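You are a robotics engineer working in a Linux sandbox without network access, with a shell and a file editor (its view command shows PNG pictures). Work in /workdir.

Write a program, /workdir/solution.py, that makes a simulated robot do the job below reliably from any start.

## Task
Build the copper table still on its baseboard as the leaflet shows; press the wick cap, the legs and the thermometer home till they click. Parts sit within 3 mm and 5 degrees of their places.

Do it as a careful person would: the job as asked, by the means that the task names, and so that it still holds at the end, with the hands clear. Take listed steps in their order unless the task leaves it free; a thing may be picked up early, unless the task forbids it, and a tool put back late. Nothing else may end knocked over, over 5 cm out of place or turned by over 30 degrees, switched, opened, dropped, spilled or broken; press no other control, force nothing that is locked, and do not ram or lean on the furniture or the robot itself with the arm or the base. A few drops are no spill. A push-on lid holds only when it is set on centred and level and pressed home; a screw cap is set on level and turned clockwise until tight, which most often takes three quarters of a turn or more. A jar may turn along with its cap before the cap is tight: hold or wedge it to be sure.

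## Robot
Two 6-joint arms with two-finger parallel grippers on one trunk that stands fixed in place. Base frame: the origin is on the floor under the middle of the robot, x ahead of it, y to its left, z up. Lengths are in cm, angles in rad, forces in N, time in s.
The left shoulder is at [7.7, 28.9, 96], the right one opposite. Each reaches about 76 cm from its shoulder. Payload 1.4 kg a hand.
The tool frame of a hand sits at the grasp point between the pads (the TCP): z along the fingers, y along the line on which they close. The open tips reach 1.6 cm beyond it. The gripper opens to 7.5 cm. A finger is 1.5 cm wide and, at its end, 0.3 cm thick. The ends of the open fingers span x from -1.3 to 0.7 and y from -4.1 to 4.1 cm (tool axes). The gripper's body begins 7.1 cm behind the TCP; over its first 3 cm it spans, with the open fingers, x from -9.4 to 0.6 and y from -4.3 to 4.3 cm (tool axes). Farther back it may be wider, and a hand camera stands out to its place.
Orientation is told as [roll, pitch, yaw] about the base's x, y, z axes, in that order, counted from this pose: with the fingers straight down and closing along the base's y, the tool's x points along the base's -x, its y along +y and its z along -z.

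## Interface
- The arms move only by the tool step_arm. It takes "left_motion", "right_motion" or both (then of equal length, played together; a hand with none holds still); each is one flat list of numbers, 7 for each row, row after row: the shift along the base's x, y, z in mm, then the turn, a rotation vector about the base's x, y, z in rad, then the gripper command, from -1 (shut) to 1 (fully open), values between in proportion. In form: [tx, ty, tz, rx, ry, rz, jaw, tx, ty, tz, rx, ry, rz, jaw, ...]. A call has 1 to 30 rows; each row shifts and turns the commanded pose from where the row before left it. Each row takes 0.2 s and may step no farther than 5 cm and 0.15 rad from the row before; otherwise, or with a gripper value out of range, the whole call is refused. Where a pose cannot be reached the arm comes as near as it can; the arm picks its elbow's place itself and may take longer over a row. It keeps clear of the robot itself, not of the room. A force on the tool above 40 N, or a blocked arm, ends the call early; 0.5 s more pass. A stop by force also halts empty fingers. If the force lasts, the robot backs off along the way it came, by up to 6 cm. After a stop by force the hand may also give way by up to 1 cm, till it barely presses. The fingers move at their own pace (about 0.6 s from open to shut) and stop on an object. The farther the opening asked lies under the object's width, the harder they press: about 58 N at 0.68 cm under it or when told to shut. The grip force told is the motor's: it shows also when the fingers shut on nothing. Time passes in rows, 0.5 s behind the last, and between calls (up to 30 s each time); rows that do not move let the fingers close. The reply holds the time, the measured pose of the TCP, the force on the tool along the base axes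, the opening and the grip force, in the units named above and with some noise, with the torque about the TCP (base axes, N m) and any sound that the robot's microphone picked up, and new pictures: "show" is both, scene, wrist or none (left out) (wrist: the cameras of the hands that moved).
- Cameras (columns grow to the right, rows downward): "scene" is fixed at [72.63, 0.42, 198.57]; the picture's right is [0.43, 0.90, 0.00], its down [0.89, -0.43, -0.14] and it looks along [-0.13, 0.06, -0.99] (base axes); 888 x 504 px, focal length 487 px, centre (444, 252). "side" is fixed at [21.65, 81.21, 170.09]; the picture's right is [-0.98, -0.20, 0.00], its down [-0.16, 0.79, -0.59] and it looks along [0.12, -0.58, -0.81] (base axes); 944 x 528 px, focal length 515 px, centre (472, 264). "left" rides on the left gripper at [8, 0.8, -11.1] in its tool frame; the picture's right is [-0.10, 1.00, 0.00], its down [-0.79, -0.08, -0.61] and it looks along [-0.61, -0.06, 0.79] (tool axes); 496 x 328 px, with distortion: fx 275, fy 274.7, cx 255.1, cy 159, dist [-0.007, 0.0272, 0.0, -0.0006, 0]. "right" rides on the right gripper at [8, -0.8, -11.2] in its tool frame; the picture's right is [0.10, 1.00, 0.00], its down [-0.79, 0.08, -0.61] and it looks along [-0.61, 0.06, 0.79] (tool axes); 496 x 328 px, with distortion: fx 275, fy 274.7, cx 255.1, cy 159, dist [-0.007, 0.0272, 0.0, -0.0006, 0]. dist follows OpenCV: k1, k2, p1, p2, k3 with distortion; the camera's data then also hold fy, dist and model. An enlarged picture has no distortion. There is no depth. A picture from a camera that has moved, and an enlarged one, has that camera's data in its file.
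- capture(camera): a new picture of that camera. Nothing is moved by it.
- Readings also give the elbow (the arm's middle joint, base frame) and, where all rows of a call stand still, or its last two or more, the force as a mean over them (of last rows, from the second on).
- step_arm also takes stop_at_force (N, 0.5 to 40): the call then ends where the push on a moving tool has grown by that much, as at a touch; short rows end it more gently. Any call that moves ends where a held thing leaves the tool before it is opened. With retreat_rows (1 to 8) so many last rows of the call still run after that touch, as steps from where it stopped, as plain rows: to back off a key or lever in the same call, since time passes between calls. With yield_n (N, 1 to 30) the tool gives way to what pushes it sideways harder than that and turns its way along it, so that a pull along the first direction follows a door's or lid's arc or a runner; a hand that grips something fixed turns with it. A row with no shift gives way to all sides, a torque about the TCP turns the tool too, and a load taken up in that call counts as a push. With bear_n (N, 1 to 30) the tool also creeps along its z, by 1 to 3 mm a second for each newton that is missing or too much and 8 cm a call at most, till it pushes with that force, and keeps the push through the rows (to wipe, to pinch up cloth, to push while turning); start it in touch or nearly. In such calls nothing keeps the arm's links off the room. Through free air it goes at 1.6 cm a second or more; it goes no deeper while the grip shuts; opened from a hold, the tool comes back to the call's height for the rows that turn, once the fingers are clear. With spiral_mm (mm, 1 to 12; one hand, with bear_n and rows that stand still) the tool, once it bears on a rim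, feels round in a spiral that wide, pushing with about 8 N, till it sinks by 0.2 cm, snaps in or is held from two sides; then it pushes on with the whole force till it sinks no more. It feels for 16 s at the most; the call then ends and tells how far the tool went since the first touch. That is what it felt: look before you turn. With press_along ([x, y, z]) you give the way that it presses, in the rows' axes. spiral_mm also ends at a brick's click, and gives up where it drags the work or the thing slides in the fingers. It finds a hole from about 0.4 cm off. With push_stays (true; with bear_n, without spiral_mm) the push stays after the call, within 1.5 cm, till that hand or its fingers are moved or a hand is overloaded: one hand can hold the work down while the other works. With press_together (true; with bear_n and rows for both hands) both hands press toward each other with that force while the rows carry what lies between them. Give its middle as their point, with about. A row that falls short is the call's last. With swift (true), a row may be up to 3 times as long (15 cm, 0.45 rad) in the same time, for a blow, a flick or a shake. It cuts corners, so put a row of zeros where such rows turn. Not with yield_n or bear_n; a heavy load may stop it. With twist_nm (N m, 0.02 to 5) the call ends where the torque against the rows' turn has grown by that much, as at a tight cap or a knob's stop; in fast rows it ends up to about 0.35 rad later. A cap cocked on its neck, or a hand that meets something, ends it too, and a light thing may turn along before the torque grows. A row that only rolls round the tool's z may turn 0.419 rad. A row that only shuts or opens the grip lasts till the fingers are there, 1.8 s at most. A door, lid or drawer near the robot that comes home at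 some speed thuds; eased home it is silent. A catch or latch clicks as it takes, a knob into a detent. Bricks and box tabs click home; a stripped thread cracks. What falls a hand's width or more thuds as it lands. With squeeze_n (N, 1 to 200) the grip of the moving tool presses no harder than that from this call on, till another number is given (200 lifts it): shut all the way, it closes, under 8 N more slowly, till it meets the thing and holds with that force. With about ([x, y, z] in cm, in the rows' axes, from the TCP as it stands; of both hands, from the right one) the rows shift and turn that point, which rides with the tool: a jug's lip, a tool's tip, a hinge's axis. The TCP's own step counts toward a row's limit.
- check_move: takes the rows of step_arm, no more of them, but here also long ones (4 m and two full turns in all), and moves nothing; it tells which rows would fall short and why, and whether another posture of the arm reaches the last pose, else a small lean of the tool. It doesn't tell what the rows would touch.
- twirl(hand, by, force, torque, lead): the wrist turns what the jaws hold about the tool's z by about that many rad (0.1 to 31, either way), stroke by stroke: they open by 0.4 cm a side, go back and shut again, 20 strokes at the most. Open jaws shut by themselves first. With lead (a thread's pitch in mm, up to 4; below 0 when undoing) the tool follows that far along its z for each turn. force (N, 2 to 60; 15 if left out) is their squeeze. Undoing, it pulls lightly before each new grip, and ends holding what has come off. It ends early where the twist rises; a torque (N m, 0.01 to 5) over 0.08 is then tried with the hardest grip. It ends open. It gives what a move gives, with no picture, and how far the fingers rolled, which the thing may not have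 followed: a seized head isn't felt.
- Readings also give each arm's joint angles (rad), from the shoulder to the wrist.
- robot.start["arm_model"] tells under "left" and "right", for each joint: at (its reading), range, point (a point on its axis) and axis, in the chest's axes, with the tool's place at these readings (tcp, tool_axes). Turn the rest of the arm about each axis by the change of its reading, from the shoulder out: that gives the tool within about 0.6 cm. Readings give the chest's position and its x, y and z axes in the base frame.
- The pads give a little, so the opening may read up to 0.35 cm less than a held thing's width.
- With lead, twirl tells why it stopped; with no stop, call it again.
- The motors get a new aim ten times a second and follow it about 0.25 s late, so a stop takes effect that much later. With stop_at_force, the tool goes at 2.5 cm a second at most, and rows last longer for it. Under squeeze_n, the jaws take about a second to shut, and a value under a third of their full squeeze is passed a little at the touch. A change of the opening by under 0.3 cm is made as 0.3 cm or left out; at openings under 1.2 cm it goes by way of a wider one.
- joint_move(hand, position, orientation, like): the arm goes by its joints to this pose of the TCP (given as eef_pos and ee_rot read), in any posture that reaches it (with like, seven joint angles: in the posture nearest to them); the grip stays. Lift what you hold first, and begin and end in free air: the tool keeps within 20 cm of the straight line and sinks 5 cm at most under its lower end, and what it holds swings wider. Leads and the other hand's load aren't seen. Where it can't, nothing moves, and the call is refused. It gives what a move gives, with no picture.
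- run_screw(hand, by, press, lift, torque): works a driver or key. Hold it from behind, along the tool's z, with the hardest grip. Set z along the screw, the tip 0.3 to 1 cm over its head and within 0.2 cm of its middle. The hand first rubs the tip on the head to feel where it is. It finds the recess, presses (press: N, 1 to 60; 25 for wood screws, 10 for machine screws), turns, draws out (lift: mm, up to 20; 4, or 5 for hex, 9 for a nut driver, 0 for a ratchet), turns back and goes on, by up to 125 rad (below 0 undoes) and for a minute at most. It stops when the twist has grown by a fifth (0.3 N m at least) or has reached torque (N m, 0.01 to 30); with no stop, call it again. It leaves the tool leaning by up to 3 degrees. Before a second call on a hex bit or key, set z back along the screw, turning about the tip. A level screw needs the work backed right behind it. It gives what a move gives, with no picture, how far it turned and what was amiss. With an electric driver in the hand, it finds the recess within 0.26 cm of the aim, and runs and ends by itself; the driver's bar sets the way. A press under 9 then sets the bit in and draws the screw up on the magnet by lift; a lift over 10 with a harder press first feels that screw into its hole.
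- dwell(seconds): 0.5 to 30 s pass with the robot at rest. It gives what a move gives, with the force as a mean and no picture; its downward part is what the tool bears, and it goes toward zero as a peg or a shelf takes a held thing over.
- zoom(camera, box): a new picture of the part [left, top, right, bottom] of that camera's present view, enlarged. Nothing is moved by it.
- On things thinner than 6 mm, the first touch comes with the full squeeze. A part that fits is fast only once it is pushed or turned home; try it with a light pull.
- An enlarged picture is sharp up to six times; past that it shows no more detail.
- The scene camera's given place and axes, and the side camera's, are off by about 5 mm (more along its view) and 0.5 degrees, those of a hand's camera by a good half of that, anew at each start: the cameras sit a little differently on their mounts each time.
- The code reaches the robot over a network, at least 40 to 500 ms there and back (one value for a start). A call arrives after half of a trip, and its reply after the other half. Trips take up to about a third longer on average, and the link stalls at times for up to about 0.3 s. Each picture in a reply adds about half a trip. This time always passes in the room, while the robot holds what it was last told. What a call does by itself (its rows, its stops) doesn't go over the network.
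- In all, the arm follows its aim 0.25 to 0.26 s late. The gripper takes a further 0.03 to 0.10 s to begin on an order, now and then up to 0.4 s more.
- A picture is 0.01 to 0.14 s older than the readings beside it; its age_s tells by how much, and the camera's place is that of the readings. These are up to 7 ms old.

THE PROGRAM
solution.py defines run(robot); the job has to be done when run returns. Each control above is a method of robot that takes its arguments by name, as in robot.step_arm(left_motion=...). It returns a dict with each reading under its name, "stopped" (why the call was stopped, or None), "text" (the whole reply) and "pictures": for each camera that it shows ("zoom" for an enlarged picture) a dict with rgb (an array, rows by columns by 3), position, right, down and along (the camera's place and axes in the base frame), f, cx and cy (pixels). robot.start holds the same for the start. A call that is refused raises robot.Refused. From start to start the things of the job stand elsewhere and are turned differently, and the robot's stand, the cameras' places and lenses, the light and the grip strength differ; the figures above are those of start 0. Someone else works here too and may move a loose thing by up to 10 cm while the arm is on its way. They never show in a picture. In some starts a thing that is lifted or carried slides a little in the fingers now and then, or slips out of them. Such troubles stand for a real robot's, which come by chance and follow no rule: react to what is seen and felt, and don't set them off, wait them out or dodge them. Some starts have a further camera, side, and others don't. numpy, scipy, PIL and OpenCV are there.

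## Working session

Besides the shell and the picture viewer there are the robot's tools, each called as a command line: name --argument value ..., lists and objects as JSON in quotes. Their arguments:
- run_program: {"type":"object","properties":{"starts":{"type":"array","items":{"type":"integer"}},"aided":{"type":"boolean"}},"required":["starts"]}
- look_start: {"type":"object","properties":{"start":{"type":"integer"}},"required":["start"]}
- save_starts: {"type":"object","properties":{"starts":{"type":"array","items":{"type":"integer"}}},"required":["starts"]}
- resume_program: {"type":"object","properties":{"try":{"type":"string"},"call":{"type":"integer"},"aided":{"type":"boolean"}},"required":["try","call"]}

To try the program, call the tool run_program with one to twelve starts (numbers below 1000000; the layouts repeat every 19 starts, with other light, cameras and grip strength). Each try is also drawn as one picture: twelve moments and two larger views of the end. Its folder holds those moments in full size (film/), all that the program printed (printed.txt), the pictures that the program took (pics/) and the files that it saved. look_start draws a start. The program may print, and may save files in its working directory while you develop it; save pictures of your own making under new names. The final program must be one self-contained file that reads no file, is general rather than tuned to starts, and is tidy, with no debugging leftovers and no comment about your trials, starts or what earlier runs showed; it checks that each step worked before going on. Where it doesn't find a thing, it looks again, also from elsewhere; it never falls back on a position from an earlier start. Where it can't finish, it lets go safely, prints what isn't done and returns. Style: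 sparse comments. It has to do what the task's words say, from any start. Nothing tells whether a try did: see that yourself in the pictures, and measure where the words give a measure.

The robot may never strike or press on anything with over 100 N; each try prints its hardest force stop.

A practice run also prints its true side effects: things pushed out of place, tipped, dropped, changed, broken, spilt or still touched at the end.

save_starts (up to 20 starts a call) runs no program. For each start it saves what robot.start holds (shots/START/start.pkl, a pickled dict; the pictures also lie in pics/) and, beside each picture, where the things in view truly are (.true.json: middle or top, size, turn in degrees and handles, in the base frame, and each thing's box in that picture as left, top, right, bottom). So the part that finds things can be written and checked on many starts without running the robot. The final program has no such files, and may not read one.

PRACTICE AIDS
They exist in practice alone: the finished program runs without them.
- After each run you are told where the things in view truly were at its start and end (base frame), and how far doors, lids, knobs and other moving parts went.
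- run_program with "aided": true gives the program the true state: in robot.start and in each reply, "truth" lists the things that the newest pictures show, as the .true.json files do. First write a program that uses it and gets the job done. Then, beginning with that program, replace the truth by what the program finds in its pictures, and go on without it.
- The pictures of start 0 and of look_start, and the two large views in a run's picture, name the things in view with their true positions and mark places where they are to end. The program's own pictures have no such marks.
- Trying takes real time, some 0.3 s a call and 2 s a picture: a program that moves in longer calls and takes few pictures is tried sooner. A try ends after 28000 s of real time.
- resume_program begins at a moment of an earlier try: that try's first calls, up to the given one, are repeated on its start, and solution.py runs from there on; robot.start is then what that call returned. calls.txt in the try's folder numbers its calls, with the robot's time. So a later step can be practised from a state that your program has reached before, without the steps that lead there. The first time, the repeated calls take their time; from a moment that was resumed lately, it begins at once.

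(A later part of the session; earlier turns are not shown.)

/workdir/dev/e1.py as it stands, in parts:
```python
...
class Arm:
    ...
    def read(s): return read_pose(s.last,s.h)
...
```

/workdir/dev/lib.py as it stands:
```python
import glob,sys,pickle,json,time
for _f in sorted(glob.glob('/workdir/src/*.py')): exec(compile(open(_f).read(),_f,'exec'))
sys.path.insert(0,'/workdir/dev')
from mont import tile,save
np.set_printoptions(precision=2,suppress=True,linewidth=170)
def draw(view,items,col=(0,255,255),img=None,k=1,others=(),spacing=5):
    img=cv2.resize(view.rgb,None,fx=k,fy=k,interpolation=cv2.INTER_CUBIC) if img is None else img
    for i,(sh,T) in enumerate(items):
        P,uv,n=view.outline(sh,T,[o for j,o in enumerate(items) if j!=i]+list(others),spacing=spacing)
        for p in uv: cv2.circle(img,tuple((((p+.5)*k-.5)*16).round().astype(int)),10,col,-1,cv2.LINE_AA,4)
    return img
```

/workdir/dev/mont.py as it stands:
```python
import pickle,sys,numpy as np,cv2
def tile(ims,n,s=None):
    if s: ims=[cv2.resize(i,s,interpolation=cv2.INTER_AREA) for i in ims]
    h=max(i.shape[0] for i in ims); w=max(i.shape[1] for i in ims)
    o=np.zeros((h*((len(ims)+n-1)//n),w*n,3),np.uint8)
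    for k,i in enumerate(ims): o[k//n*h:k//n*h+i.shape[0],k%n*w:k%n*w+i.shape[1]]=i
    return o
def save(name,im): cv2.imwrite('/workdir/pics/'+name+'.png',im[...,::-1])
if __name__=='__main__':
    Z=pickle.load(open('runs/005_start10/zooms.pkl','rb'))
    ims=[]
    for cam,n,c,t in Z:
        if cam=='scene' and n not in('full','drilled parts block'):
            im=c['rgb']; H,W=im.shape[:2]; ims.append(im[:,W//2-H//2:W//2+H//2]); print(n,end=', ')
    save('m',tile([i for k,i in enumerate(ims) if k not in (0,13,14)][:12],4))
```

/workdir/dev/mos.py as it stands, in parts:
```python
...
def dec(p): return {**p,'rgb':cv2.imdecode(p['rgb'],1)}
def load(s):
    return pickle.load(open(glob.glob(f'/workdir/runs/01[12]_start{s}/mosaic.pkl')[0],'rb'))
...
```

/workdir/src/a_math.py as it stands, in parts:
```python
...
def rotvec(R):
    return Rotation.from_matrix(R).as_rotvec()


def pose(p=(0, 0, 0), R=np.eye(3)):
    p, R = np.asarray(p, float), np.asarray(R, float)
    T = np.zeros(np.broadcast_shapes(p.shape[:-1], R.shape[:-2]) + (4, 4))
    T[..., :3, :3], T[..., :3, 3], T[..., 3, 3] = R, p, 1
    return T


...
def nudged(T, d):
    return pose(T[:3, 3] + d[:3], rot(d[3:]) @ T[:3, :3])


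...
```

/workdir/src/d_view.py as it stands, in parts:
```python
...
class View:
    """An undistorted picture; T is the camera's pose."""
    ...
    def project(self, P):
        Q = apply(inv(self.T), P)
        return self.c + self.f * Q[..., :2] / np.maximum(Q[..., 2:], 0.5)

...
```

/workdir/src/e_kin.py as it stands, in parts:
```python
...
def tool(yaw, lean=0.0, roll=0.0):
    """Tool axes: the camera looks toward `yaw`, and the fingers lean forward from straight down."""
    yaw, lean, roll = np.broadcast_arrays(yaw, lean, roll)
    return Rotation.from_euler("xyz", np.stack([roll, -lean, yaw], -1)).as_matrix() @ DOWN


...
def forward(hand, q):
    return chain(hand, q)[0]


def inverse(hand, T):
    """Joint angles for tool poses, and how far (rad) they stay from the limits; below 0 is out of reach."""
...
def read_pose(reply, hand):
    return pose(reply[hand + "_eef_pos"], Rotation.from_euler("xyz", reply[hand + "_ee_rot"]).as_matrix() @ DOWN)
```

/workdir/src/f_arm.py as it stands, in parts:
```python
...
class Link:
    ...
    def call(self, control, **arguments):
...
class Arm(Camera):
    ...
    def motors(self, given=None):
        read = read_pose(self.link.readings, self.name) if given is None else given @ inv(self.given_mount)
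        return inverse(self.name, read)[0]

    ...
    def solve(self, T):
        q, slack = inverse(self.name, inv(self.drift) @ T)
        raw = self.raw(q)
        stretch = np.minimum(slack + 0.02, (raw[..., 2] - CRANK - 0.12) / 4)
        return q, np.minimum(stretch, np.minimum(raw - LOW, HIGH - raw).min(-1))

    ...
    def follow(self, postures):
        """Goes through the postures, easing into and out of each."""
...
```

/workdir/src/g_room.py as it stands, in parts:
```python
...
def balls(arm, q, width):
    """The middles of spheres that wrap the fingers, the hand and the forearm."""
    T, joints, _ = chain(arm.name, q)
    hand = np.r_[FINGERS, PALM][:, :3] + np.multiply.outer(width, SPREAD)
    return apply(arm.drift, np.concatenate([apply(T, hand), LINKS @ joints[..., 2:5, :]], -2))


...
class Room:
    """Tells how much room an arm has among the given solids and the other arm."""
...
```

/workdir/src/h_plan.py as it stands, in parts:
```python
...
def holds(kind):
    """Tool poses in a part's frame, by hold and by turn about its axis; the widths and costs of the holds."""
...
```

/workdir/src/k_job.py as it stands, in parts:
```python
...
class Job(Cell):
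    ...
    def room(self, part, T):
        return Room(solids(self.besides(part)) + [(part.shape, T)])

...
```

```bash
cd /workdir && cat > dev/t2.py <<'E'
exec(open('/workdir/dev/lib.py').read())
np.set_printoptions(linewidth=200,formatter={'float':lambda x:'%.0f'%x})
for s in (2,3):
    O=pickle.load(open(f'runs/016_start{s}/x4.pkl','rb')); q=np.array([o['q'] for o in O])*1e3; c=np.cumsum([o['d'] for o in O],0); ja=np.array([o['j'][[0,1,3,4,5,6]] for o in O])*1e3; tag=np.array([o['tag'] for o in O])
    dq=np.diff(q,axis=0,prepend=q[:1]); dj=np.diff(ja,axis=0,prepend=ja[:1])
    print('rest noise',np.round(q[:4].std(0)*10),np.round(ja[:4].std(0)*10))
    for j in (2,1):
        m=tag=='ramp%d'%j; print(j,'dq',dq[m,j]); print('  dj',dj[m,j]); print('lead',(c-q+q[0])[m,j]); print(' other',dq[m,3-j])
    i=np.flatnonzero(np.char.startswith(tag,'step'))
    print([(int(O[k]['n']),int(O[k]['d'].sum()),int(dq[k,int(tag[k][-1])]),int(dq[k+1,int(tag[k][-1])])) for k in i])
    m=tag=='rampw'
    for j in (0,3,4,5): print(j,'lead',(c-q+q[0])[m,j])
E
python3 dev/t2.py
```

```text
rest noise [1 1 2 0 1 1] [0 0 0 0 0 0]
2 dq [3 2 5 4 2 5 6 8 1 -3 0 -9 0 -9 -0 0 -5 -2 -9 1 -7 -1 -5 -1 9 3 2 -1 7 -1 6 6 2 5 4]
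  dj [2 0 7 4 1 6 3 9 0 -2 -2 -7 0 -10 0 0 -4 -1 -9 -2 -5 0 -5 0 7 3 2 0 5 2 3 7 2 4 5]
lead [1 4 3 3 5 4 2 -2 1 1 -3 2 -2 3 -1 -5 -4 -6 -2 -6 -3 -6 -6 -1 -5 -4 -2 2 -0 5 3 1 3 2 2]
 other [0 -1 1 -1 4 -0 -0 -1 0 2 -1 3 -0 1 -0 -1 2 -1 0 -1 1 0 -0 -0 -1 -0 1 0 -1 1 -2 2 -1 0 0]
1 dq [1 -0 3 0 10 0 1 6 2 0 -1 0 -0 -0 1 0 -5 1 -6 -2 -2 -8 -6 1 0 -0 0 2 0 1 1 11 2 -0 7]
  dj [2 0 3 0 9 0 0 7 0 0 0 0 0 0 0 0 -4 0 -7 0 -3 -7 -7 2 0 0 0 1 0 2 0 11 1 0 9]
lead [-3 1 2 6 0 4 8 6 8 4 1 -3 -7 -11 -15 -20 -19 -23 -21 -23 -25 -21 -19 -16 -12 -8 -4 -2 2 5 8 1 2 7 3]
 other [1 2 -0 1 0 0 -1 1 -3 0 2 -1 -0 -0 -0 -7 6 -2 -1 2 -1 3 -2 2 0 1 0 -2 1 -0 -1 -4 1 -1 1]
[(1, -25, -20, 0), (1, 25, 13, 0), (1, -25, -14, 0), (1, 25, 12, 0), (1, -25, -7, 0), (1, 25, 1, 0), (1, -25, -3, 0), (1, 25, 0, 0), (5, -25, -19, 0), (5, 25, 13, 0), (5, -25, -12, 0), (5, 25, 8, 0), (5, -25, -10, 0), (5, 25, 0, 0), (5, -25, 0, 0), (5, 25, 1, 0)]
0 lead [5 5 6 6 4 6 6 4 4 1 -1 0 0 1 3 3 1 2 6 5 7 5 9 5 5 6 5]
3 lead [8 11 14 13 10 11 7 9 6 2 7 -0 -2 2 -1 4 1 3 9 4 9 12 15 9 15 6 12]
4 lead [4 8 1 4 5 5 1 0 -4 -2 0 -5 -2 -4 -6 -5 -6 -0 -0 4 3 6 4 6 9 3 6]
5 lead [6 8 9 11 13 13 12 9 8 5 4 4 0 2 4 4 4 6 10 11 13 11 14 8 8 10 13]
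rest noise [1 1 3 2 1 1] [0 0 9 0 0 0]
2 dq [1 3 -1 0 4 8 7 -0 1 -0 -2 -1 -8 -8 0 -1 -1 -4 -6 -1 -10 2 -6 0 1 4 1 5 6 2 10 1 4 0 3]
  dj [2 2 2 0 5 5 7 2 -2 0 -2 0 -8 -6 -1 -2 0 -4 -7 0 -8 0 -6 2 0 4 0 7 1 4 10 0 6 1 2]
lead [4 5 9 13 13 9 5 10 13 9 7 4 8 12 8 5 2 2 4 0 6 1 3 6 9 9 12 11 9 11 5 8 8 12 13]
 other [-0 -0 1 2 1 -1 0 0 -0 0 3 0 1 2 -2 1 0 0 0 0 1 -1 -0 -0 0 -1 -0 1 -2 1 1 -1 -0 1 1]
1 dq [-0 1 6 1 5 3 3 9 0 -0 0 -0 -1 0 -5 1 -6 -4 2 -9 -1 -5 -3 -2 1 -1 1 0 0 1 3 3 9 5 2]
  dj [0 2 7 -2 7 2 2 10 0 0 0 0 -2 2 -5 0 -4 -3 0 -11 2 -5 -2 -2 0 0 0 0 2 0 4 1 9 7 0]
lead [-5 -1 -4 -1 -1 -0 1 -4 -1 -4 -8 -12 -15 -20 -18 -24 -22 -22 -29 -24 -27 -26 -28 -22 -19 -14 -12 -8 -4 -1 1 1 -4 -5 -2]
 other [5 -1 2 -2 -0 0 -2 -0 1 0 -0 0 1 -0 4 -2 2 1 -4 -0 1 -0 0 1 -1 1 -1 -0 1 -0 -0 -1 -2 2 -0]
[(1, -25, -16, 0), (1, 25, 13, 0), (1, -25, -15, 0), (1, 25, 16, 1), (1, -25, -1, 0), (1, 25, 1, 0), (1, -25, -2, 0), (1, 25, 1, 0), (5, -25, -11, 0), (5, 25, 4, 0), (5, -25, -12, 0), (5, 25, 11, 0), (5, -25, -4, 0), (5, 25, 1, 0), (5, -25, -5, 0), (5, 25, 2, 0)]
0 lead [0 5 4 3 3 3 2 2 0 -1 -4 -1 -3 -5 -2 -2 -4 -2 1 -0 3 6 5 4 3 4 4]
3 lead [7 8 11 15 13 13 16 14 11 10 8 5 0 7 3 0 7 10 9 11 12 14 18 9 10 13 11]
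4 lead [1 -1 4 6 5 6 7 4 -0 -2 -1 -4 -4 -3 -5 -6 -4 0 1 5 3 2 5 7 6 8 8]
5 lead [-2 -0 -1 -1 -1 1 1 -2 -3 -7 -8 -6 -6 -10 -7 -7 -8 -6 -2 -1 0 3 2 -1 -1 -0 -1]
```

```bash
cd /workdir && cat > dev/x4.py <<'E'
exec(open('/workdir/dev/lib.py').read()); exec(open('/workdir/dev/hooks.py').read())
def run(robot):
    J=Job(robot); arm=J.arms[1]; out=[]
    T=pose([45,-12,104],tool(.4,30*DEG)); arm.follow([arm.solve(T)[0]]); R=J.link.readings
    def mv(tag,rows):
        rows=np.atleast_2d(np.array(rows,float)); J.link.call('step_arm',right_motion=np.c_[rows,np.zeros((len(rows),3)),np.ones(len(rows))].ravel().tolist())
        out.append(dict(tag=tag,d=rows.sum(0),read=read_pose(R,'right'),q=arm.motors()))
    D=np.array([0,0,-1.])
    for i in range(3): mv('pre',D*5)
    for i in range(14): mv('tiny',D*.02)
    for i in range(14): mv('0.3',D*.3)
    for i in range(14): mv('1',D*1)
    for i in range(14): mv('3',D*3)
    for i in range(14): mv('3/10',[D*.3]*10)
    for i in range(14): mv('3ease',[D*2,D*.7,D*.25,D*.05])
    mv('up',[-D*10]*8)
    for i in range(3): mv('pre',D*5)
    for i in range(14): mv('3+0',[D*3,D*0,D*0])
    for i in range(14): mv('3+tiny',[D*2.9]+[D*.01]*10)
    pickle.dump(out,open('x4.pkl','wb'))
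E
cat > dev/t2.py <<'E'
exec(open('/workdir/dev/lib.py').read())
for f in sorted(glob.glob('runs/017_start*/x4.pkl')):
    O=pickle.load(open(f,'rb')); P=np.array([o['read'] for o in O]); c=np.cumsum([o['d'] for o in O],0); tag=np.array([o['tag'] for o in O]); q=np.array([o['q'] for o in O])
    e=np.c_[P[:,:3,3]*10-c,rotvec(P[:,:3,:3]@P[0,:3,:3].T)*1e3]; e-=e[2]
    for t in dict.fromkeys(tag):
        m=tag==t
        if m.sum()>8: x=e[m][2:]; print('%-7s'%t,'mean',x.mean(0).round(1),'sd',(np.diff(x,axis=0).std(0)/1.41).round(2))
E
```

```text
(no output)
```

run_program --starts '[2]'

```text
start 2: the program ran to its end; ended at 196 s after 120 calls; force stops 0; side effects: none; picture: runs/017_start2/film.png
truly, at the start (base frame, cm): still baseboard middle [46.1, -4.2, 78.4], turned -99.0 degrees; spirit burner middle [31.1, 10.1, 75.8], turned -118.0 degrees; stand ring middle [51.4, 24.2, 75.9], turned -94.0 degrees; copper boiler middle [35.7, 29.8, 78.4], turned 61.0 degrees; herb sieve middle [33.3, 42.3, 76.8], turned -61.0 degrees; onion head middle [37.0, -31.6, 78.9], turned -93.0 degrees; receiving glass middle [23.5, 1.3, 76.3], turned 110.0 degrees; copper cooler middle [25.4, -34.6, 77.9], turned 128.0 degrees; copper coil middle [59.4, -44.2, 76.6], turned 139.0 degrees; wick cap middle [31.9, -3.6, 75.3], turned 37.0 degrees; stand leg middle [49.4, -26.0, 79.6], turned -90.0 degrees; stand leg middle [49.4, -29.5, 79.6], turned -90.0 degrees; stand leg middle [49.4, -33.0, 79.6], turned -90.0 degrees; dial thermometer middle [39.7, -54.5, 75.8], turned -89.0 degrees; ring rest middle [51.4, 24.2, 74.9], turned -114.0 degrees; drilled parts block middle [49.4, -35.2, 75.1], turned -90.0 degrees
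truly, at the end (base frame, cm): still baseboard middle [46.1, -4.2, 78.4], turned -99.0 degrees; spirit burner middle [31.1, 10.1, 75.8], turned -118.0 degrees; stand ring middle [51.4, 24.2, 75.9], turned -94.0 degrees; copper boiler middle [35.7, 29.8, 78.4], turned 61.0 degrees; herb sieve middle [33.3, 42.3, 76.8], turned -61.0 degrees; onion head middle [37.0, -31.6, 78.9], turned -93.0 degrees; receiving glass middle [23.5, 1.3, 76.3], turned 110.0 degrees; copper cooler middle [25.4, -34.6, 77.9], turned 128.0 degrees; copper coil middle [59.4, -44.2, 76.6], turned 139.0 degrees; wick cap middle [31.9, -3.6, 75.3], turned 37.0 degrees; stand leg middle [49.4, -26.0, 79.6], turned -90.0 degrees; stand leg middle [49.4, -29.5, 79.6], turned -90.0 degrees; stand leg middle [49.4, -33.0, 79.6], turned -90.0 degrees; dial thermometer middle [39.7, -54.5, 75.8], turned -89.0 degrees; drilled parts block middle [49.4, -35.2, 75.1], turned -90.0 degrees; leaflet middle [72.1, 4.2, 87.3], turned -85.0 degrees
```

```bash
cd /workdir && python3 dev/t2.py
```

```text
tiny    mean [ 0.1 -0.3  0.2 -0.4 -0.2 -0.3] sd [0.02 0.03 0.02 0.32 0.14 0.21]
0.3     mean [ 1.  -0.6  0.5 -0.6 -1.5 -0.7] sd [0.2  0.16 0.49 0.51 0.62 0.15]
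1       mean [ 1.1 -0.9 -1.5 -1.8  1.9 -0.3] sd [0.23 0.21 0.52 0.37 0.99 0.68]
3       mean [ 1.  -1.  -0.7 -2.6  1.2 -1. ] sd [0.44 0.28 0.79 1.32 1.84 0.79]
3/10    mean [  1.3  -1.    5.    3.1 -12.   -1. ] sd [0.23 0.26 0.62 0.56 1.01 0.21]
3ease   mean [  1.9  -0.9   7.9   5.1 -18.7  -1.2] sd [0.34 0.22 0.61 0.71 1.35 0.34]
3+0     mean [  1.8  -1.4   6.5   3.8 -16.   -1.1] sd [0.55 0.33 0.76 0.59 1.3  0.75]
3+tiny  mean [  2.8  -0.8   8.9   5.  -18.7  -0.7] sd [0.37 0.27 0.51 0.44 1.04 1.12]
```

```bash
cd /workdir && cat > dev/t.py <<'E'
exec(open('/workdir/dev/lib.py').read())
np.set_printoptions(linewidth=170,formatter={'float':lambda x:'%5.1f'%x})
for d in sorted(glob.glob(sys.argv[1]+'/rec.pkl')):
  A=pickle.load(open(d,'rb'))
  for h in HANDS:
    R=[r for r in A if r['tag']=='send' and r['hand']==h and 'raw1' in r]; cmd=R[0]['raw0']*0; cmd=forward(h,R[0]['raw0']); cl=[[]]
    for r in R:
        P=forward(h,np.vstack([r['raw0']+r['lead0'],r['aims']]))
        for g in gap(P[:-1],P[1:]): cmd=nudged(cmd,g)
        if r['who'].startswith(('line/reach','line/slip','play/')) and np.abs(r['raw1']-r['raw0']).max()<.05: cl[-1].append((inverse(h,cmd)[0]-r['raw1'],r['raw1']-r['raw0']))
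        else: cl.append([])
    b=[[] for _ in range(6)]; sd=[[] for _ in range(6)]
    for c in cl:
        if len(c)<3: continue
        L,D=np.array(c).transpose(1,0,2)*1e3
        for j in range(6):
            p,m=L[D[:,j]>2.5,j],L[D[:,j]<-2.5,j]
            if len(p) and len(m): b[j]+= [(p.mean()-m.mean())/2]*min(len(p),len(m))
            for x in (p,m): sd[j]+=list(np.diff(x)/1.41)
    print(d[5:16],h[0],'band',np.array([np.mean(x) if x else np.nan for x in b]),'n',[len(x) for x in b],'sd',np.array([np.std(x) if x else np.nan for x in sd]))
E
python3 dev/t.py 'runs/015_*'; for s in 15 16 10 2; do echo $s $(grep " enter \| press " runs/015_start$s/log.txt | awk '{print $3 substr($4,1,1)}' ); done; grep -B12 "passed its" runs/015_start16/log.txt | cut -c1-150 | head -16; sed -n '/STEP leg/,$p' runs/015_start10/log.txt | grep -v seek | tail -n 48 | head -24 | cut -c1-150
```

```text
015_start10 l band [  2.2   4.2   5.2   1.6   1.6   1.9] n [11, 4, 16, 19, 10, 7] sd [  3.0   4.6   4.7   5.1   3.9   3.4]
015_start10 r band [  nan   nan   nan   nan   nan   nan] n [0, 0, 0, 0, 0, 0] sd [  nan   nan   nan   nan   nan   nan]
015_start15 l band [  nan  14.1   6.2   3.3   4.1   1.3] n [0, 2, 8, 8, 4, 6] sd [  nan   4.3   6.8   5.0   2.8   3.8]
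015_start15 r band [  0.3  13.2   2.9   2.3   2.1   2.5] n [1, 3, 9, 10, 4, 4] sd [  1.6   1.6   7.1   6.5   2.8   1.9]
015_start16 l band [  2.2  10.7   3.1   0.9   1.4   2.1] n [4, 3, 11, 12, 9, 8] sd [  1.7   4.8   5.9   4.9   3.0   2.7]
015_start16 r band [  4.0  30.5  -7.3   nan   1.7   6.5] n [1, 1, 1, 0, 1, 1] sd [  nan   0.0   nan   nan   nan   nan]
015_start2/ l band [  1.7  11.8   3.7   1.5   2.1   1.8] n [3, 4, 18, 17, 11, 10] sd [  2.2   2.9   6.6   5.1   2.8   1.9]
015_start2/ r band [  1.3  13.1   5.3   2.2   1.8   4.2] n [5, 6, 21, 20, 16, 6] sd [  1.8   5.7   6.7   5.5   2.4   2.1]
15 enterF enterF enterT pressT enterT pressT enterT pressT enterT pressT enterT pressT enterT pressT
16 enterT pressT enterT pressT enterF enterF enterT pressT
10 enterT pressT enterT pressT enterT pressT enterF enterT pressF
2 enterT pressT enterT pressT enterT pressT enterT pressT enterF enterT pressT enterT pressT enterT pressT enterT pressT enterT pressT enterT pressT
[222 360s]     seek#122 register cap score 0.63 n 341 strain 0.5 [-0.2  0.7  0.1  0.1 -0.   0.2]
[223 360s]     seek#123 register cap score 0.61 n 608 strain 0.1 [-0.2 -0.1  0.3 -0.  -0.1  0. ]
[223 360s]     seek#124 gauge leg score 0.61 n 69 strain 0.2 [-0.2  0.   0.5 -0.   0.3  0. ]
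[223 360s]    measure [-0.6 -0.3  0.5 -0.3  0.3 -0.1]
[227 367s]     seek#125 register cap score 0.74 n 236 strain 0.2 [-0.1 -0.7 -0.2 -0.  -0.  -0.1]
[228 367s]     seek#126 register cap score 0.62 n 584 strain 0.1 [ 0.   0.2 -0.2  0.   0.1 -0. ]
[228 367s]     seek#127 seat leg score 0.60 n 196 strain 0.0 [ 0.1 -0.1 -0.5  0.2 -0.4  0. ]
[230 382s] SEATED True [-0.1 -0.2  0.1 -0.1 -0.1 -0.1]
[230 382s] STEP leg
[230 382s]   choose leg 0.51 right lean 48 z 6.5
[232 387s]     seek#128 spot leg score 0.67 n 80 strain 0.3 [ 2.   0.7 -0.4 -0.1 -0.   0. ]
[236 392s]     seek#129 spot leg score 0.76 n 65 strain 3.5 [ 0.4 -2.  -1.6  0.1  0.  -0. ]
[239 396s]    step | stopped in row 1 (right hand): the force on the tool passed its limit at 45 N (the readings are from after the stop); the command
[239 396s]   !! take the right arm was stopped: stopped in row 1 (right hand): the force on the tool passed its limit at 45 N (the readings are from a
--
  File "/workdir/src/f_arm.py", line 151, in reach
[223 315s]   took leg w 0.85 local [-2.9  0.7  0.4 -0.1 -0.1  0.1]
[226 328s]   post right
[228 328s]    measure [ 5.7  1.  39.9 -0.3 -1.4  0.7]
[231 333s]    lower True [-0.3 -0.8  1.1 -0.2  0.2  0.3]
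[233 333s]    measure [-0.7 -0.9  1.8  0.1  0.4  0.3]
[238 337s]    measure [-0.1  0.5 -0.  -0.1  0.1 -0. ]
[243 341s]    measure [-1.2 -1.  -0.4 -0.1  0.4 -0.1]
[248 345s]    measure [ 0.3  0.1  0.2 -0.1 -0.1  0. ]
[250 348s]    lower False [ 4.3 -0.7 15.8 -0.2 -1.4 -0.1]
[252 348s]    measure [ 5.5 -0.9 16.2 -0.1 -1.4 -0.1]
[252 348s]   enter False
[256 354s]    lower True [-0.5 -0.8 -0.8 -0.1  0.1  0. ]
[258 354s]    measure [-0.9 -1.  -1.1 -0.1  0.3 -0. ]
[263 358s]    measure [-0.8  0.4 -0.6 -0.   0.2 -0.2]
[268 363s]    measure [-2.6  1.6 -2.  -0.   0.4  0.2]
[273 367s]    measure [ 2.6 -0.6  1.9 -0.1 -0.6 -0. ]
[278 372s]    measure [-1.5 -0.1  0.1  0.1  0.3 -0. ]
[283 378s]    lower True [-1.5  0.4  1.9 -0.1  0.  -0.2]
[285 378s]    measure [-2.2  0.3  2.1 -0.1  0.1 -0.3]
[285 378s]   enter True
[286 382s]    bear 4 dev [-3.1  0.   0.3 -0.3  0.2 -0.4] F [-5.8, 0.0, 12.9] [0.06, 0.28, 0.07] lean 48
[287 383s]    bear 8 dev [-3.5  0.5 -0.5 -0.2  0.2 -0.2] F [-5.0, 0.5, 15.2] [0.07, 0.3, 0.01] lean 48
[288 384s]    bear 12 dev [-4.9 -0.1 -1.5 -0.3  0.6 -0.4] F [-6.3, 1.8, 17.4] [0.0, 0.16, -0.01] lean 48
[289 385s]    step | None left hand out of reach, approached as far as the arm can: row 1 (row 1: the arm would meet the robot's body; short by 0.6 cm
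```

```bash
cd /workdir && grep seek runs/015_start2/log.txt | tail -5 | cut -c1-120; python3 - <<'E'
exec(open('dev/lib.py').read())
a=sorted(glob.glob('runs/015_start2/fits/*.jpg')); b=sorted(glob.glob('runs/015_start16/fits/*.jpg')); f=sorted(glob.glob('runs/015_start16/film/*'))
print(f)
ims=[cv2.imread(x)[...,::-1] for x in (a[-2],a[-1],b[-2],b[-1])]; print([i.shape for i in ims])
save('m.png',tile([cv2.resize(i,(600,400)) for i in ims],2))
E
cat dev/mont.py | head -15
```

```text
[623 1038s]     seek#325 seat cooler score 0.55 n 351 strain 0.1 [ 0.1 -0.1 -0.5  0.2  0.3  0.9]
[627 1059s]     seek#326 spot coil score 0.65 n 257 strain 2.0 [-4.2  2.9 -1.4  3.   2.6  0.2]
[630 1063s]     seek#327 spot coil score 0.62 n 353 strain 0.4 [-0.2 -0.2 -0.6  2.1  1.8 -0. ]
[636 1070s]     seek#328 gauge coil score 0.62 n 342 strain 0.7 [-0.1  0.3 -1.   0.  -0.1 -0.4]
[639 1084s]     seek#329 register cooler score 0.19 n 14 strain 0.7 [ 1.3 -0.8 -0.1 -0.  -0.  -0.1]
['runs/015_start16/film/00_0s.png', 'runs/015_start16/film/01_25s.png', 'runs/015_start16/film/02_45s.png', 'runs/015_start16/film/03_72s.png', 'runs/015_start16/film/04_92s.png', 'runs/015_start16/film/05_120s.png', 'runs/015_start16/film/06_142s.png', 'runs/015_start16/film/07_181s.png', 'runs/015_start16/film/08_216s.png', 'runs/015_start16/film/09_277s.png', 'runs/015_start16/film/10_325s.png', 'runs/015_start16/film/11_396s.png']
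[(324, 496, 3), (324, 496, 3), (324, 496, 3), (324, 496, 3)]
import pickle,sys,numpy as np,cv2
def tile(ims,n,s=None):
    if s: ims=[cv2.resize(i,s,interpolation=cv2.INTER_AREA) for i in ims]
    h=max(i.shape[0] for i in ims); w=max(i.shape[1] for i in ims)
    o=np.zeros((h*((len(ims)+n-1)//n),w*n,3),np.uint8)
    for k,i in enumerate(ims): o[k//n*h:k//n*h+i.shape[0],k%n*w:k%n*w+i.shape[1]]=i
    return o
def save(name,im): cv2.imwrite('/workdir/pics/'+name+'.png',im[...,::-1])
if __name__=='__main__':
    Z=pickle.load(open('runs/005_start10/zooms.pkl','rb'))
    ims=[]
    for cam,n,c,t in Z:
        if cam=='scene' and n not in('full','drilled parts block'):
            im=c['rgb']; H,W=im.shape[:2]; ims.append(im[:,W//2-H//2:W//2+H//2]); print(n,end=', ')
    save('m',tile([i for k,i in enumerate(ims) if k not in (0,13,14)][:12],4))
```

View /workdir/pics/m.png.png

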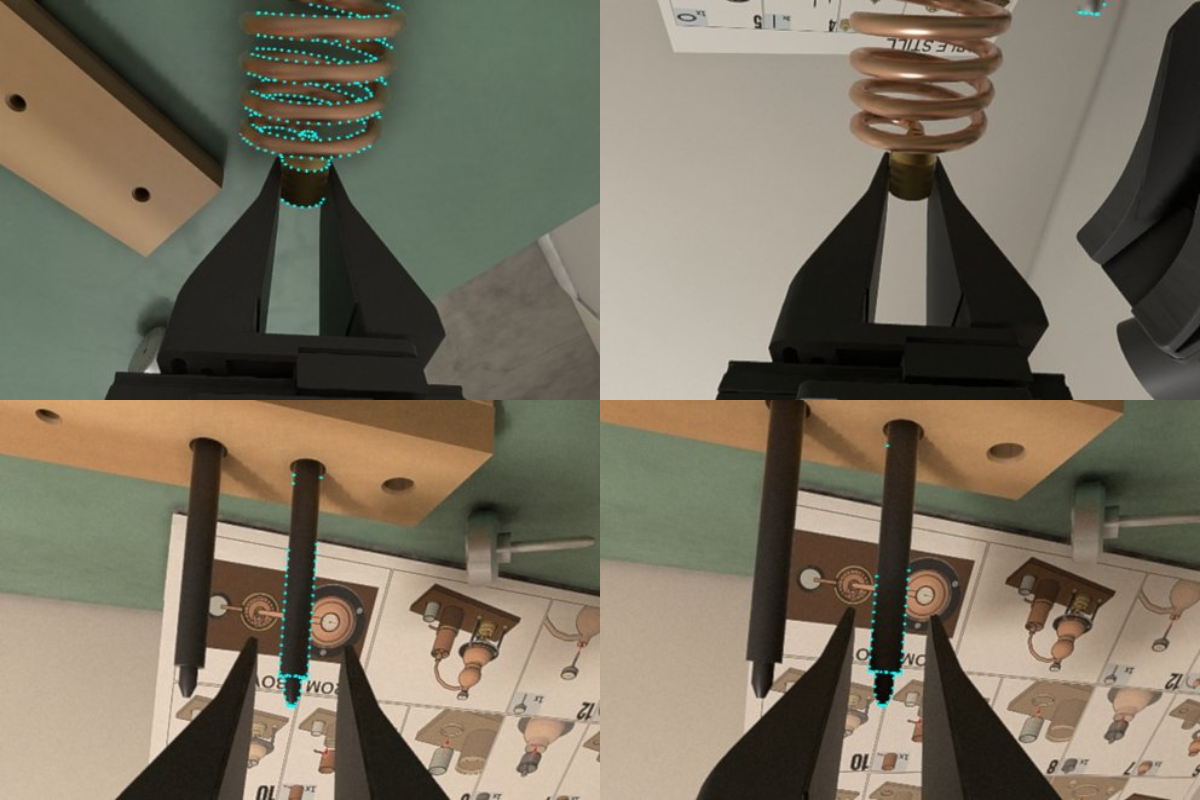

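View /workdir/runs/015_start16/film/11_396s.png

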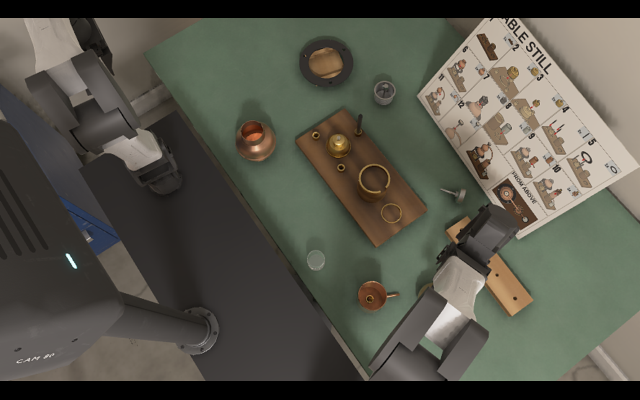

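```bash
cd /workdir && cat > dev/x4.py <<'E'
exec(open('/workdir/dev/lib.py').read()); exec(open('/workdir/dev/hooks.py').read())
def run(robot):
    J=Job(robot); out=[]; rng=np.random.default_rng(0); L,Rr=J.arms; room=Room([])
    def probe(arm,q,other):
        d=gap(read_pose(J.link.readings,arm.name),forward(arm.name,q))
        r=robot.check_move(**{arm.name+'_motion':list(d*[10,10,10,1,1,1])+[0.]})
        out.append(dict(hand=arm.name,q=q,other=other,text=r['text']))
    def sample(arm,lo,hi,n):
        T=pose(rng.uniform(lo,hi,(n,3)),tool(rng.uniform(-2.5,2.5,n),rng.uniform(-.4,1.7,n))); q,s=arm.solve(T); return q[s>.05]
    q=sample(L,[10,-30,66],[50,60,100],40000); P=balls(L,q,4.); g=(room.tree.query(P)[0]-RADII).min(1)
    for x in q[(g>-1)&(g<7)][:450]: probe(L,x,None)
    for T in (pose([45,-2,96],tool(.6,30*DEG)),pose([44,6,100],tool(.9,70*DEG))):
        Rr.follow([Rr.solve(T)[0]]) if 0 else None
    L.follow([PARK])
    for T in (pose([45,-2,96],tool(.6,30*DEG)),pose([44,6,100],tool(.9,70*DEG))):
        Rr.follow([Rr.solve(T)[0]]); q=sample(L,[25,-20,80],[65,40,120],6000); B=balls(Rr,Rr.motors(),7.5); P=balls(L,q,4.)
        g=np.array([(norm(p[::3,None]-B[None,::3],axis=2)-RADII[::3,None]-RADII[::3]).min() for p in P[:1500]])
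        for x in q[:1500][(g>0)&(g<9)][:130]: probe(L,x,Rr.motors())
    pickle.dump(out,open('x4.pkl','wb'))
E
```

```text
(no output)
```

run_program --starts '[2]'

```text
start 2: the program ran to its end; ended at 253 s after 713 calls; force stops 0; side effects: none; picture: runs/018_start2/film.png
truly, at the start (base frame, cm): still baseboard middle [46.1, -4.2, 78.4], turned -99.0 degrees; spirit burner middle [31.1, 10.1, 75.8], turned -118.0 degrees; stand ring middle [51.4, 24.2, 75.9], turned -94.0 degrees; copper boiler middle [35.7, 29.8, 78.4], turned 61.0 degrees; herb sieve middle [33.3, 42.3, 76.8], turned -61.0 degrees; onion head middle [37.0, -31.6, 78.9], turned -93.0 degrees; receiving glass middle [23.5, 1.3, 76.3], turned 110.0 degrees; copper cooler middle [25.4, -34.6, 77.9], turned 128.0 degrees; copper coil middle [59.4, -44.2, 76.6], turned 139.0 degrees; wick cap middle [31.9, -3.6, 75.3], turned 37.0 degrees; stand leg middle [49.4, -26.0, 79.6], turned -90.0 degrees; stand leg middle [49.4, -29.5, 79.6], turned -90.0 degrees; stand leg middle [49.4, -33.0, 79.6], turned -90.0 degrees; dial thermometer middle [39.7, -54.5, 75.8], turned -89.0 degrees; ring rest middle [51.4, 24.2, 74.9], turned -114.0 degrees; drilled parts block middle [49.4, -35.2, 75.1], turned -90.0 degrees
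truly, at the end (base frame, cm): still baseboard middle [46.1, -4.2, 78.4], turned -99.0 degrees; spirit burner middle [31.1, 10.1, 75.8], turned -118.0 degrees; stand ring middle [51.4, 24.2, 75.9], turned -94.0 degrees; copper boiler middle [35.7, 29.8, 78.4], turned 61.0 degrees; herb sieve middle [33.3, 42.3, 76.8], turned -61.0 degrees; onion head middle [37.0, -31.6, 78.9], turned -93.0 degrees; receiving glass middle [23.5, 1.3, 76.3], turned 110.0 degrees; copper cooler middle [25.4, -34.6, 77.9], turned 128.0 degrees; copper coil middle [59.4, -44.2, 76.6], turned 139.0 degrees; wick cap middle [31.9, -3.6, 75.3], turned 37.0 degrees; stand leg middle [49.4, -26.0, 79.6], turned -90.0 degrees; stand leg middle [49.4, -29.5, 79.6], turned -90.0 degrees; stand leg middle [49.4, -33.0, 79.6], turned -90.0 degrees; dial thermometer middle [39.7, -54.5, 75.8], turned -89.0 degrees; ring rest middle [51.4, 24.2, 74.9], turned -114.0 degrees; leaflet middle [72.1, 4.2, 87.3], turned -85.0 degrees
```

```bash
cd /workdir && python3 - <<'E'
import pickle,re,collections
O=pickle.load(open('runs/018_start2/x4.pkl','rb')); print(len(O))
c=collections.Counter(re.sub(r'-?\d+\.?\d*','#',o['text'])[:330] for o in O)
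for k,v in c.most_common(9): print(v,k)
E
```

```text
710
403 every row is in reach
82 left hand would fall short: row # (row #: the arm would meet the other arm; short by # cm and # rad; no clear posture reaches the last pose from here; it does with the tool turned by [#, #, #] rad about the base axes)
68 left hand would fall short: row # (row #: the arm would meet the robot's body; short by # cm and # rad; another posture of the arm reaches the last pose)
48 left hand would fall short: row # (row #: the arm would meet the robot's body; short by # cm and # rad; no clear posture reaches the last pose from here; it does with the tool turned by [#, #, #] rad about the base axes)
30 left hand would fall short: row # (row #: the arm would meet the robot's body; short by # cm and # rad; no clear posture reaches the last pose from here)
25 left hand would fall short: row # (row #: the arm would meet the other arm; short by # cm and # rad; no clear posture reaches the last pose from here)
25 left hand would fall short: row # (row #: joint # at its end (# is at the shoulder); short by # cm and # rad; another posture of the arm reaches the last pose)
22 left hand would fall short: row # (row #: the arm would meet the other arm; short by # cm and # rad; another posture of the arm reaches the last pose)
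6 left hand would fall short: row # (row #: joint # at its end (# is at the shoulder); short by # cm and # rad; no clear posture reaches the last pose from here; it does with the tool turned by [#, #, #] rad about the base axes)
```

```bash
cd /workdir && cat > dev/t.py <<'E'
exec(open('/workdir/dev/lib.py').read())
O=pickle.load(open('runs/018_start2/x4.pkl','rb'))
class A: drift=np.eye(4)
def arm(n): a=A(); a.name=n; return a
nf=len(FINGERS); groups=dict(fing=slice(0,nf),palm=slice(nf,nf+12),wrist=slice(nf+12,nf+16),cam=slice(nf+16,nf+22),links=slice(nf+22,None))
def sd(P,lo,hi): d=np.maximum(np.array(lo)-P,P-hi); return norm(np.maximum(d,0),axis=-1)+np.minimum(d.max(-1),0)
for mode in (0,1):
    rows=[]
    for o in O:
        if (o['other'] is None)==mode or 'another posture' in o['text'] or 'at its end' in o['text']: continue
        bad='meet' in o['text']
        if bad and ('other arm' in o['text'])!=mode: continue
        P=balls(arm('left'),o['q'],7.5)
        if mode: B=balls(arm('right'),o['other'],7.5); g=(norm(P[:,None]-B,axis=2)-RADII).min(1)-RADII
        else: g=np.minimum(sd(P,(-10,-44,80),(16.5,44,86.5)),sd(P,(-10,-11,87),(5,11,150)))-RADII
        rows.append([bad,g.min(),*[g[s].min() for s in groups.values()],*P[np.argmin(g)]])
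    R=np.array(rows); print('mode',mode,len(R))
    for lo in range(-3,9):
        m=(R[:,1]>=lo)&(R[:,1]<lo+1); print(lo,m.sum(),int(R[m,0].sum()),end=' | ')
    print(); b=R[R[:,0]==1]; print(b[np.argsort(-b[:,1])[:12],1:].round(1))
E
python3 dev/t.py
```

```text
mode 0 305
-3 8 8 | -2 17 15 | -1 33 13 | 0 27 1 | 1 32 1 | 2 29 0 | 3 43 2 | 4 36 1 | 5 35 0 | 6 20 0 | 7 0 0 | 8 0 0 | 
[[  4.6   4.6  12.8  15.6   8.   13.2  14.2  28.3  91.3]
 [  3.6   4.1   3.6   3.8  12.7   3.9   8.1  15.7 101.5]
 [  3.1   3.1  11.4  13.5  13.6   5.9  10.3  36.3  89.8]
 [  1.5   1.5   9.8  12.2  11.2  10.7  12.8  20.9  88.2]
 [  0.6   0.6   8.6  10.8  12.7  11.5  14.8  41.2  87.2]
 [ -0.1   9.5   7.5   6.1  -0.1   4.5  17.2  40.7  77.9]
 [ -0.1  -0.1   0.7   1.8   2.2   0.6  17.5  36.4  80.8]
 [ -0.2  -0.2   5.4   8.1  11.6   3.7  11.3  29.1  86.4]
 [ -0.3  -0.3   0.8   2.6  -0.1   2.2  17.4   5.   79.9]
 [ -0.5  -0.5   6.    8.5  11.6   2.7  15.1  30.3  86.2]
 [ -0.5  -0.5   1.    3.8   8.3   4.5  17.2  -2.2  82.7]
 [ -0.7  -0.7   6.1   9.2   9.7  10.6  15.9  18.6  84.5]]
mode 1 175
-3 2 2 | -2 7 3 | -1 13 1 | 0 21 4 | 1 19 1 | 2 23 2 | 3 21 2 | 4 12 0 | 5 25 0 | 6 13 0 | 7 10 0 | 8 9 0 | 
[[  3.9   3.9   6.    9.9   4.7  11.1  39.6  -7.6 117.7]
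 [  3.2   7.7   6.1   4.7   9.    3.2  38.7  10.8 101. ]
 [  2.8   2.8   4.8   7.8   8.    8.4  42.    3.4 117.3]
 [  2.5   5.7   5.2   4.3  10.1   2.5  30.2  11.1 103.5]
 [  1.    1.    8.7  12.2   8.7  14.6  47.    0.4 114.5]
 [  0.9   6.1   3.3   1.7   9.8   0.9  38.1   2.8  92.8]
 [  0.7   1.6   1.9   2.6   0.7   1.   37.4   2.5 110.5]
 [  0.3   0.3   3.6   7.5   4.9   8.2  38.7  -1.9 115.2]
 [  0.1   9.5   7.    5.   14.1   0.1  35.7   9.8  96.9]
 [ -0.4   8.6   5.8   3.   12.   -0.4  34.2   9.1  98.4]
 [ -1.4   2.6  -1.4   1.    7.3   0.5  46.7  -5.3  94.9]
 [ -1.6  -1.6   0.4   2.6   6.1   2.3  32.7  -1.  109.8]]
```

```bash
cd /workdir && cat > dev/t.py <<'E'
exec(open('/workdir/dev/mos.py').read())
ims=[]
for s in (19,23,26,28,31,36):
    M=load(s); v=View(dec(M['scene'][0])); im=cv2.GaussianBlur(v.rgb,(0,0),1.).astype(np.float32); L=np.log(im+8); ch=np.dstack([L[...,0]-L[...,1],L[...,2]-L[...,1]])
    P=np.reshape(np.mgrid[28:66:1.,-50:50:1.,74:75],(3,-1)).T; uv=v.project(P); uv=uv[v.holds(uv)].astype(int); c=ch[uv[:,1],uv[:,0]]; m=np.median(c,0); d=norm(ch-m,axis=2)
    print(s,v.eye,v.f,v.size,len(M['scene']),m,np.median(norm(c-m,axis=1)))
    o=v.rgb.copy(); o[d<.1]=o[d<.1]//2+np.uint8([0,0,127]); ims.append(o)
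save('m',tile(ims,2,(740,420)))
E
python3 dev/t.py
```

```text
19 [ 53.7   17.26 201.5 ] 423.4 [888 504] 8 [-0.09 -0.16] 0.025720777
23 [ 80.24  13.62 189.4 ] 692.4 [888 504] 9 [-0.15 -0.16] 0.03355547
26 [  3.23   3.06 225.85] 692.4 [888 504] 10 [-0.13 -0.17] 0.022172697
28 [ 15.54   0.73 196.92] 597.1 [888 504] 10 [-0.15 -0.17] 0.02178728
31 [ 41.47   2.92 202.14] 449.8 [888 504] 8 [-0.12 -0.13] 0.029744238
36 [ 26.67   6.09 186.67] 565.4 [888 504] 9 [-0.2 -0.1] 0.020661715
```

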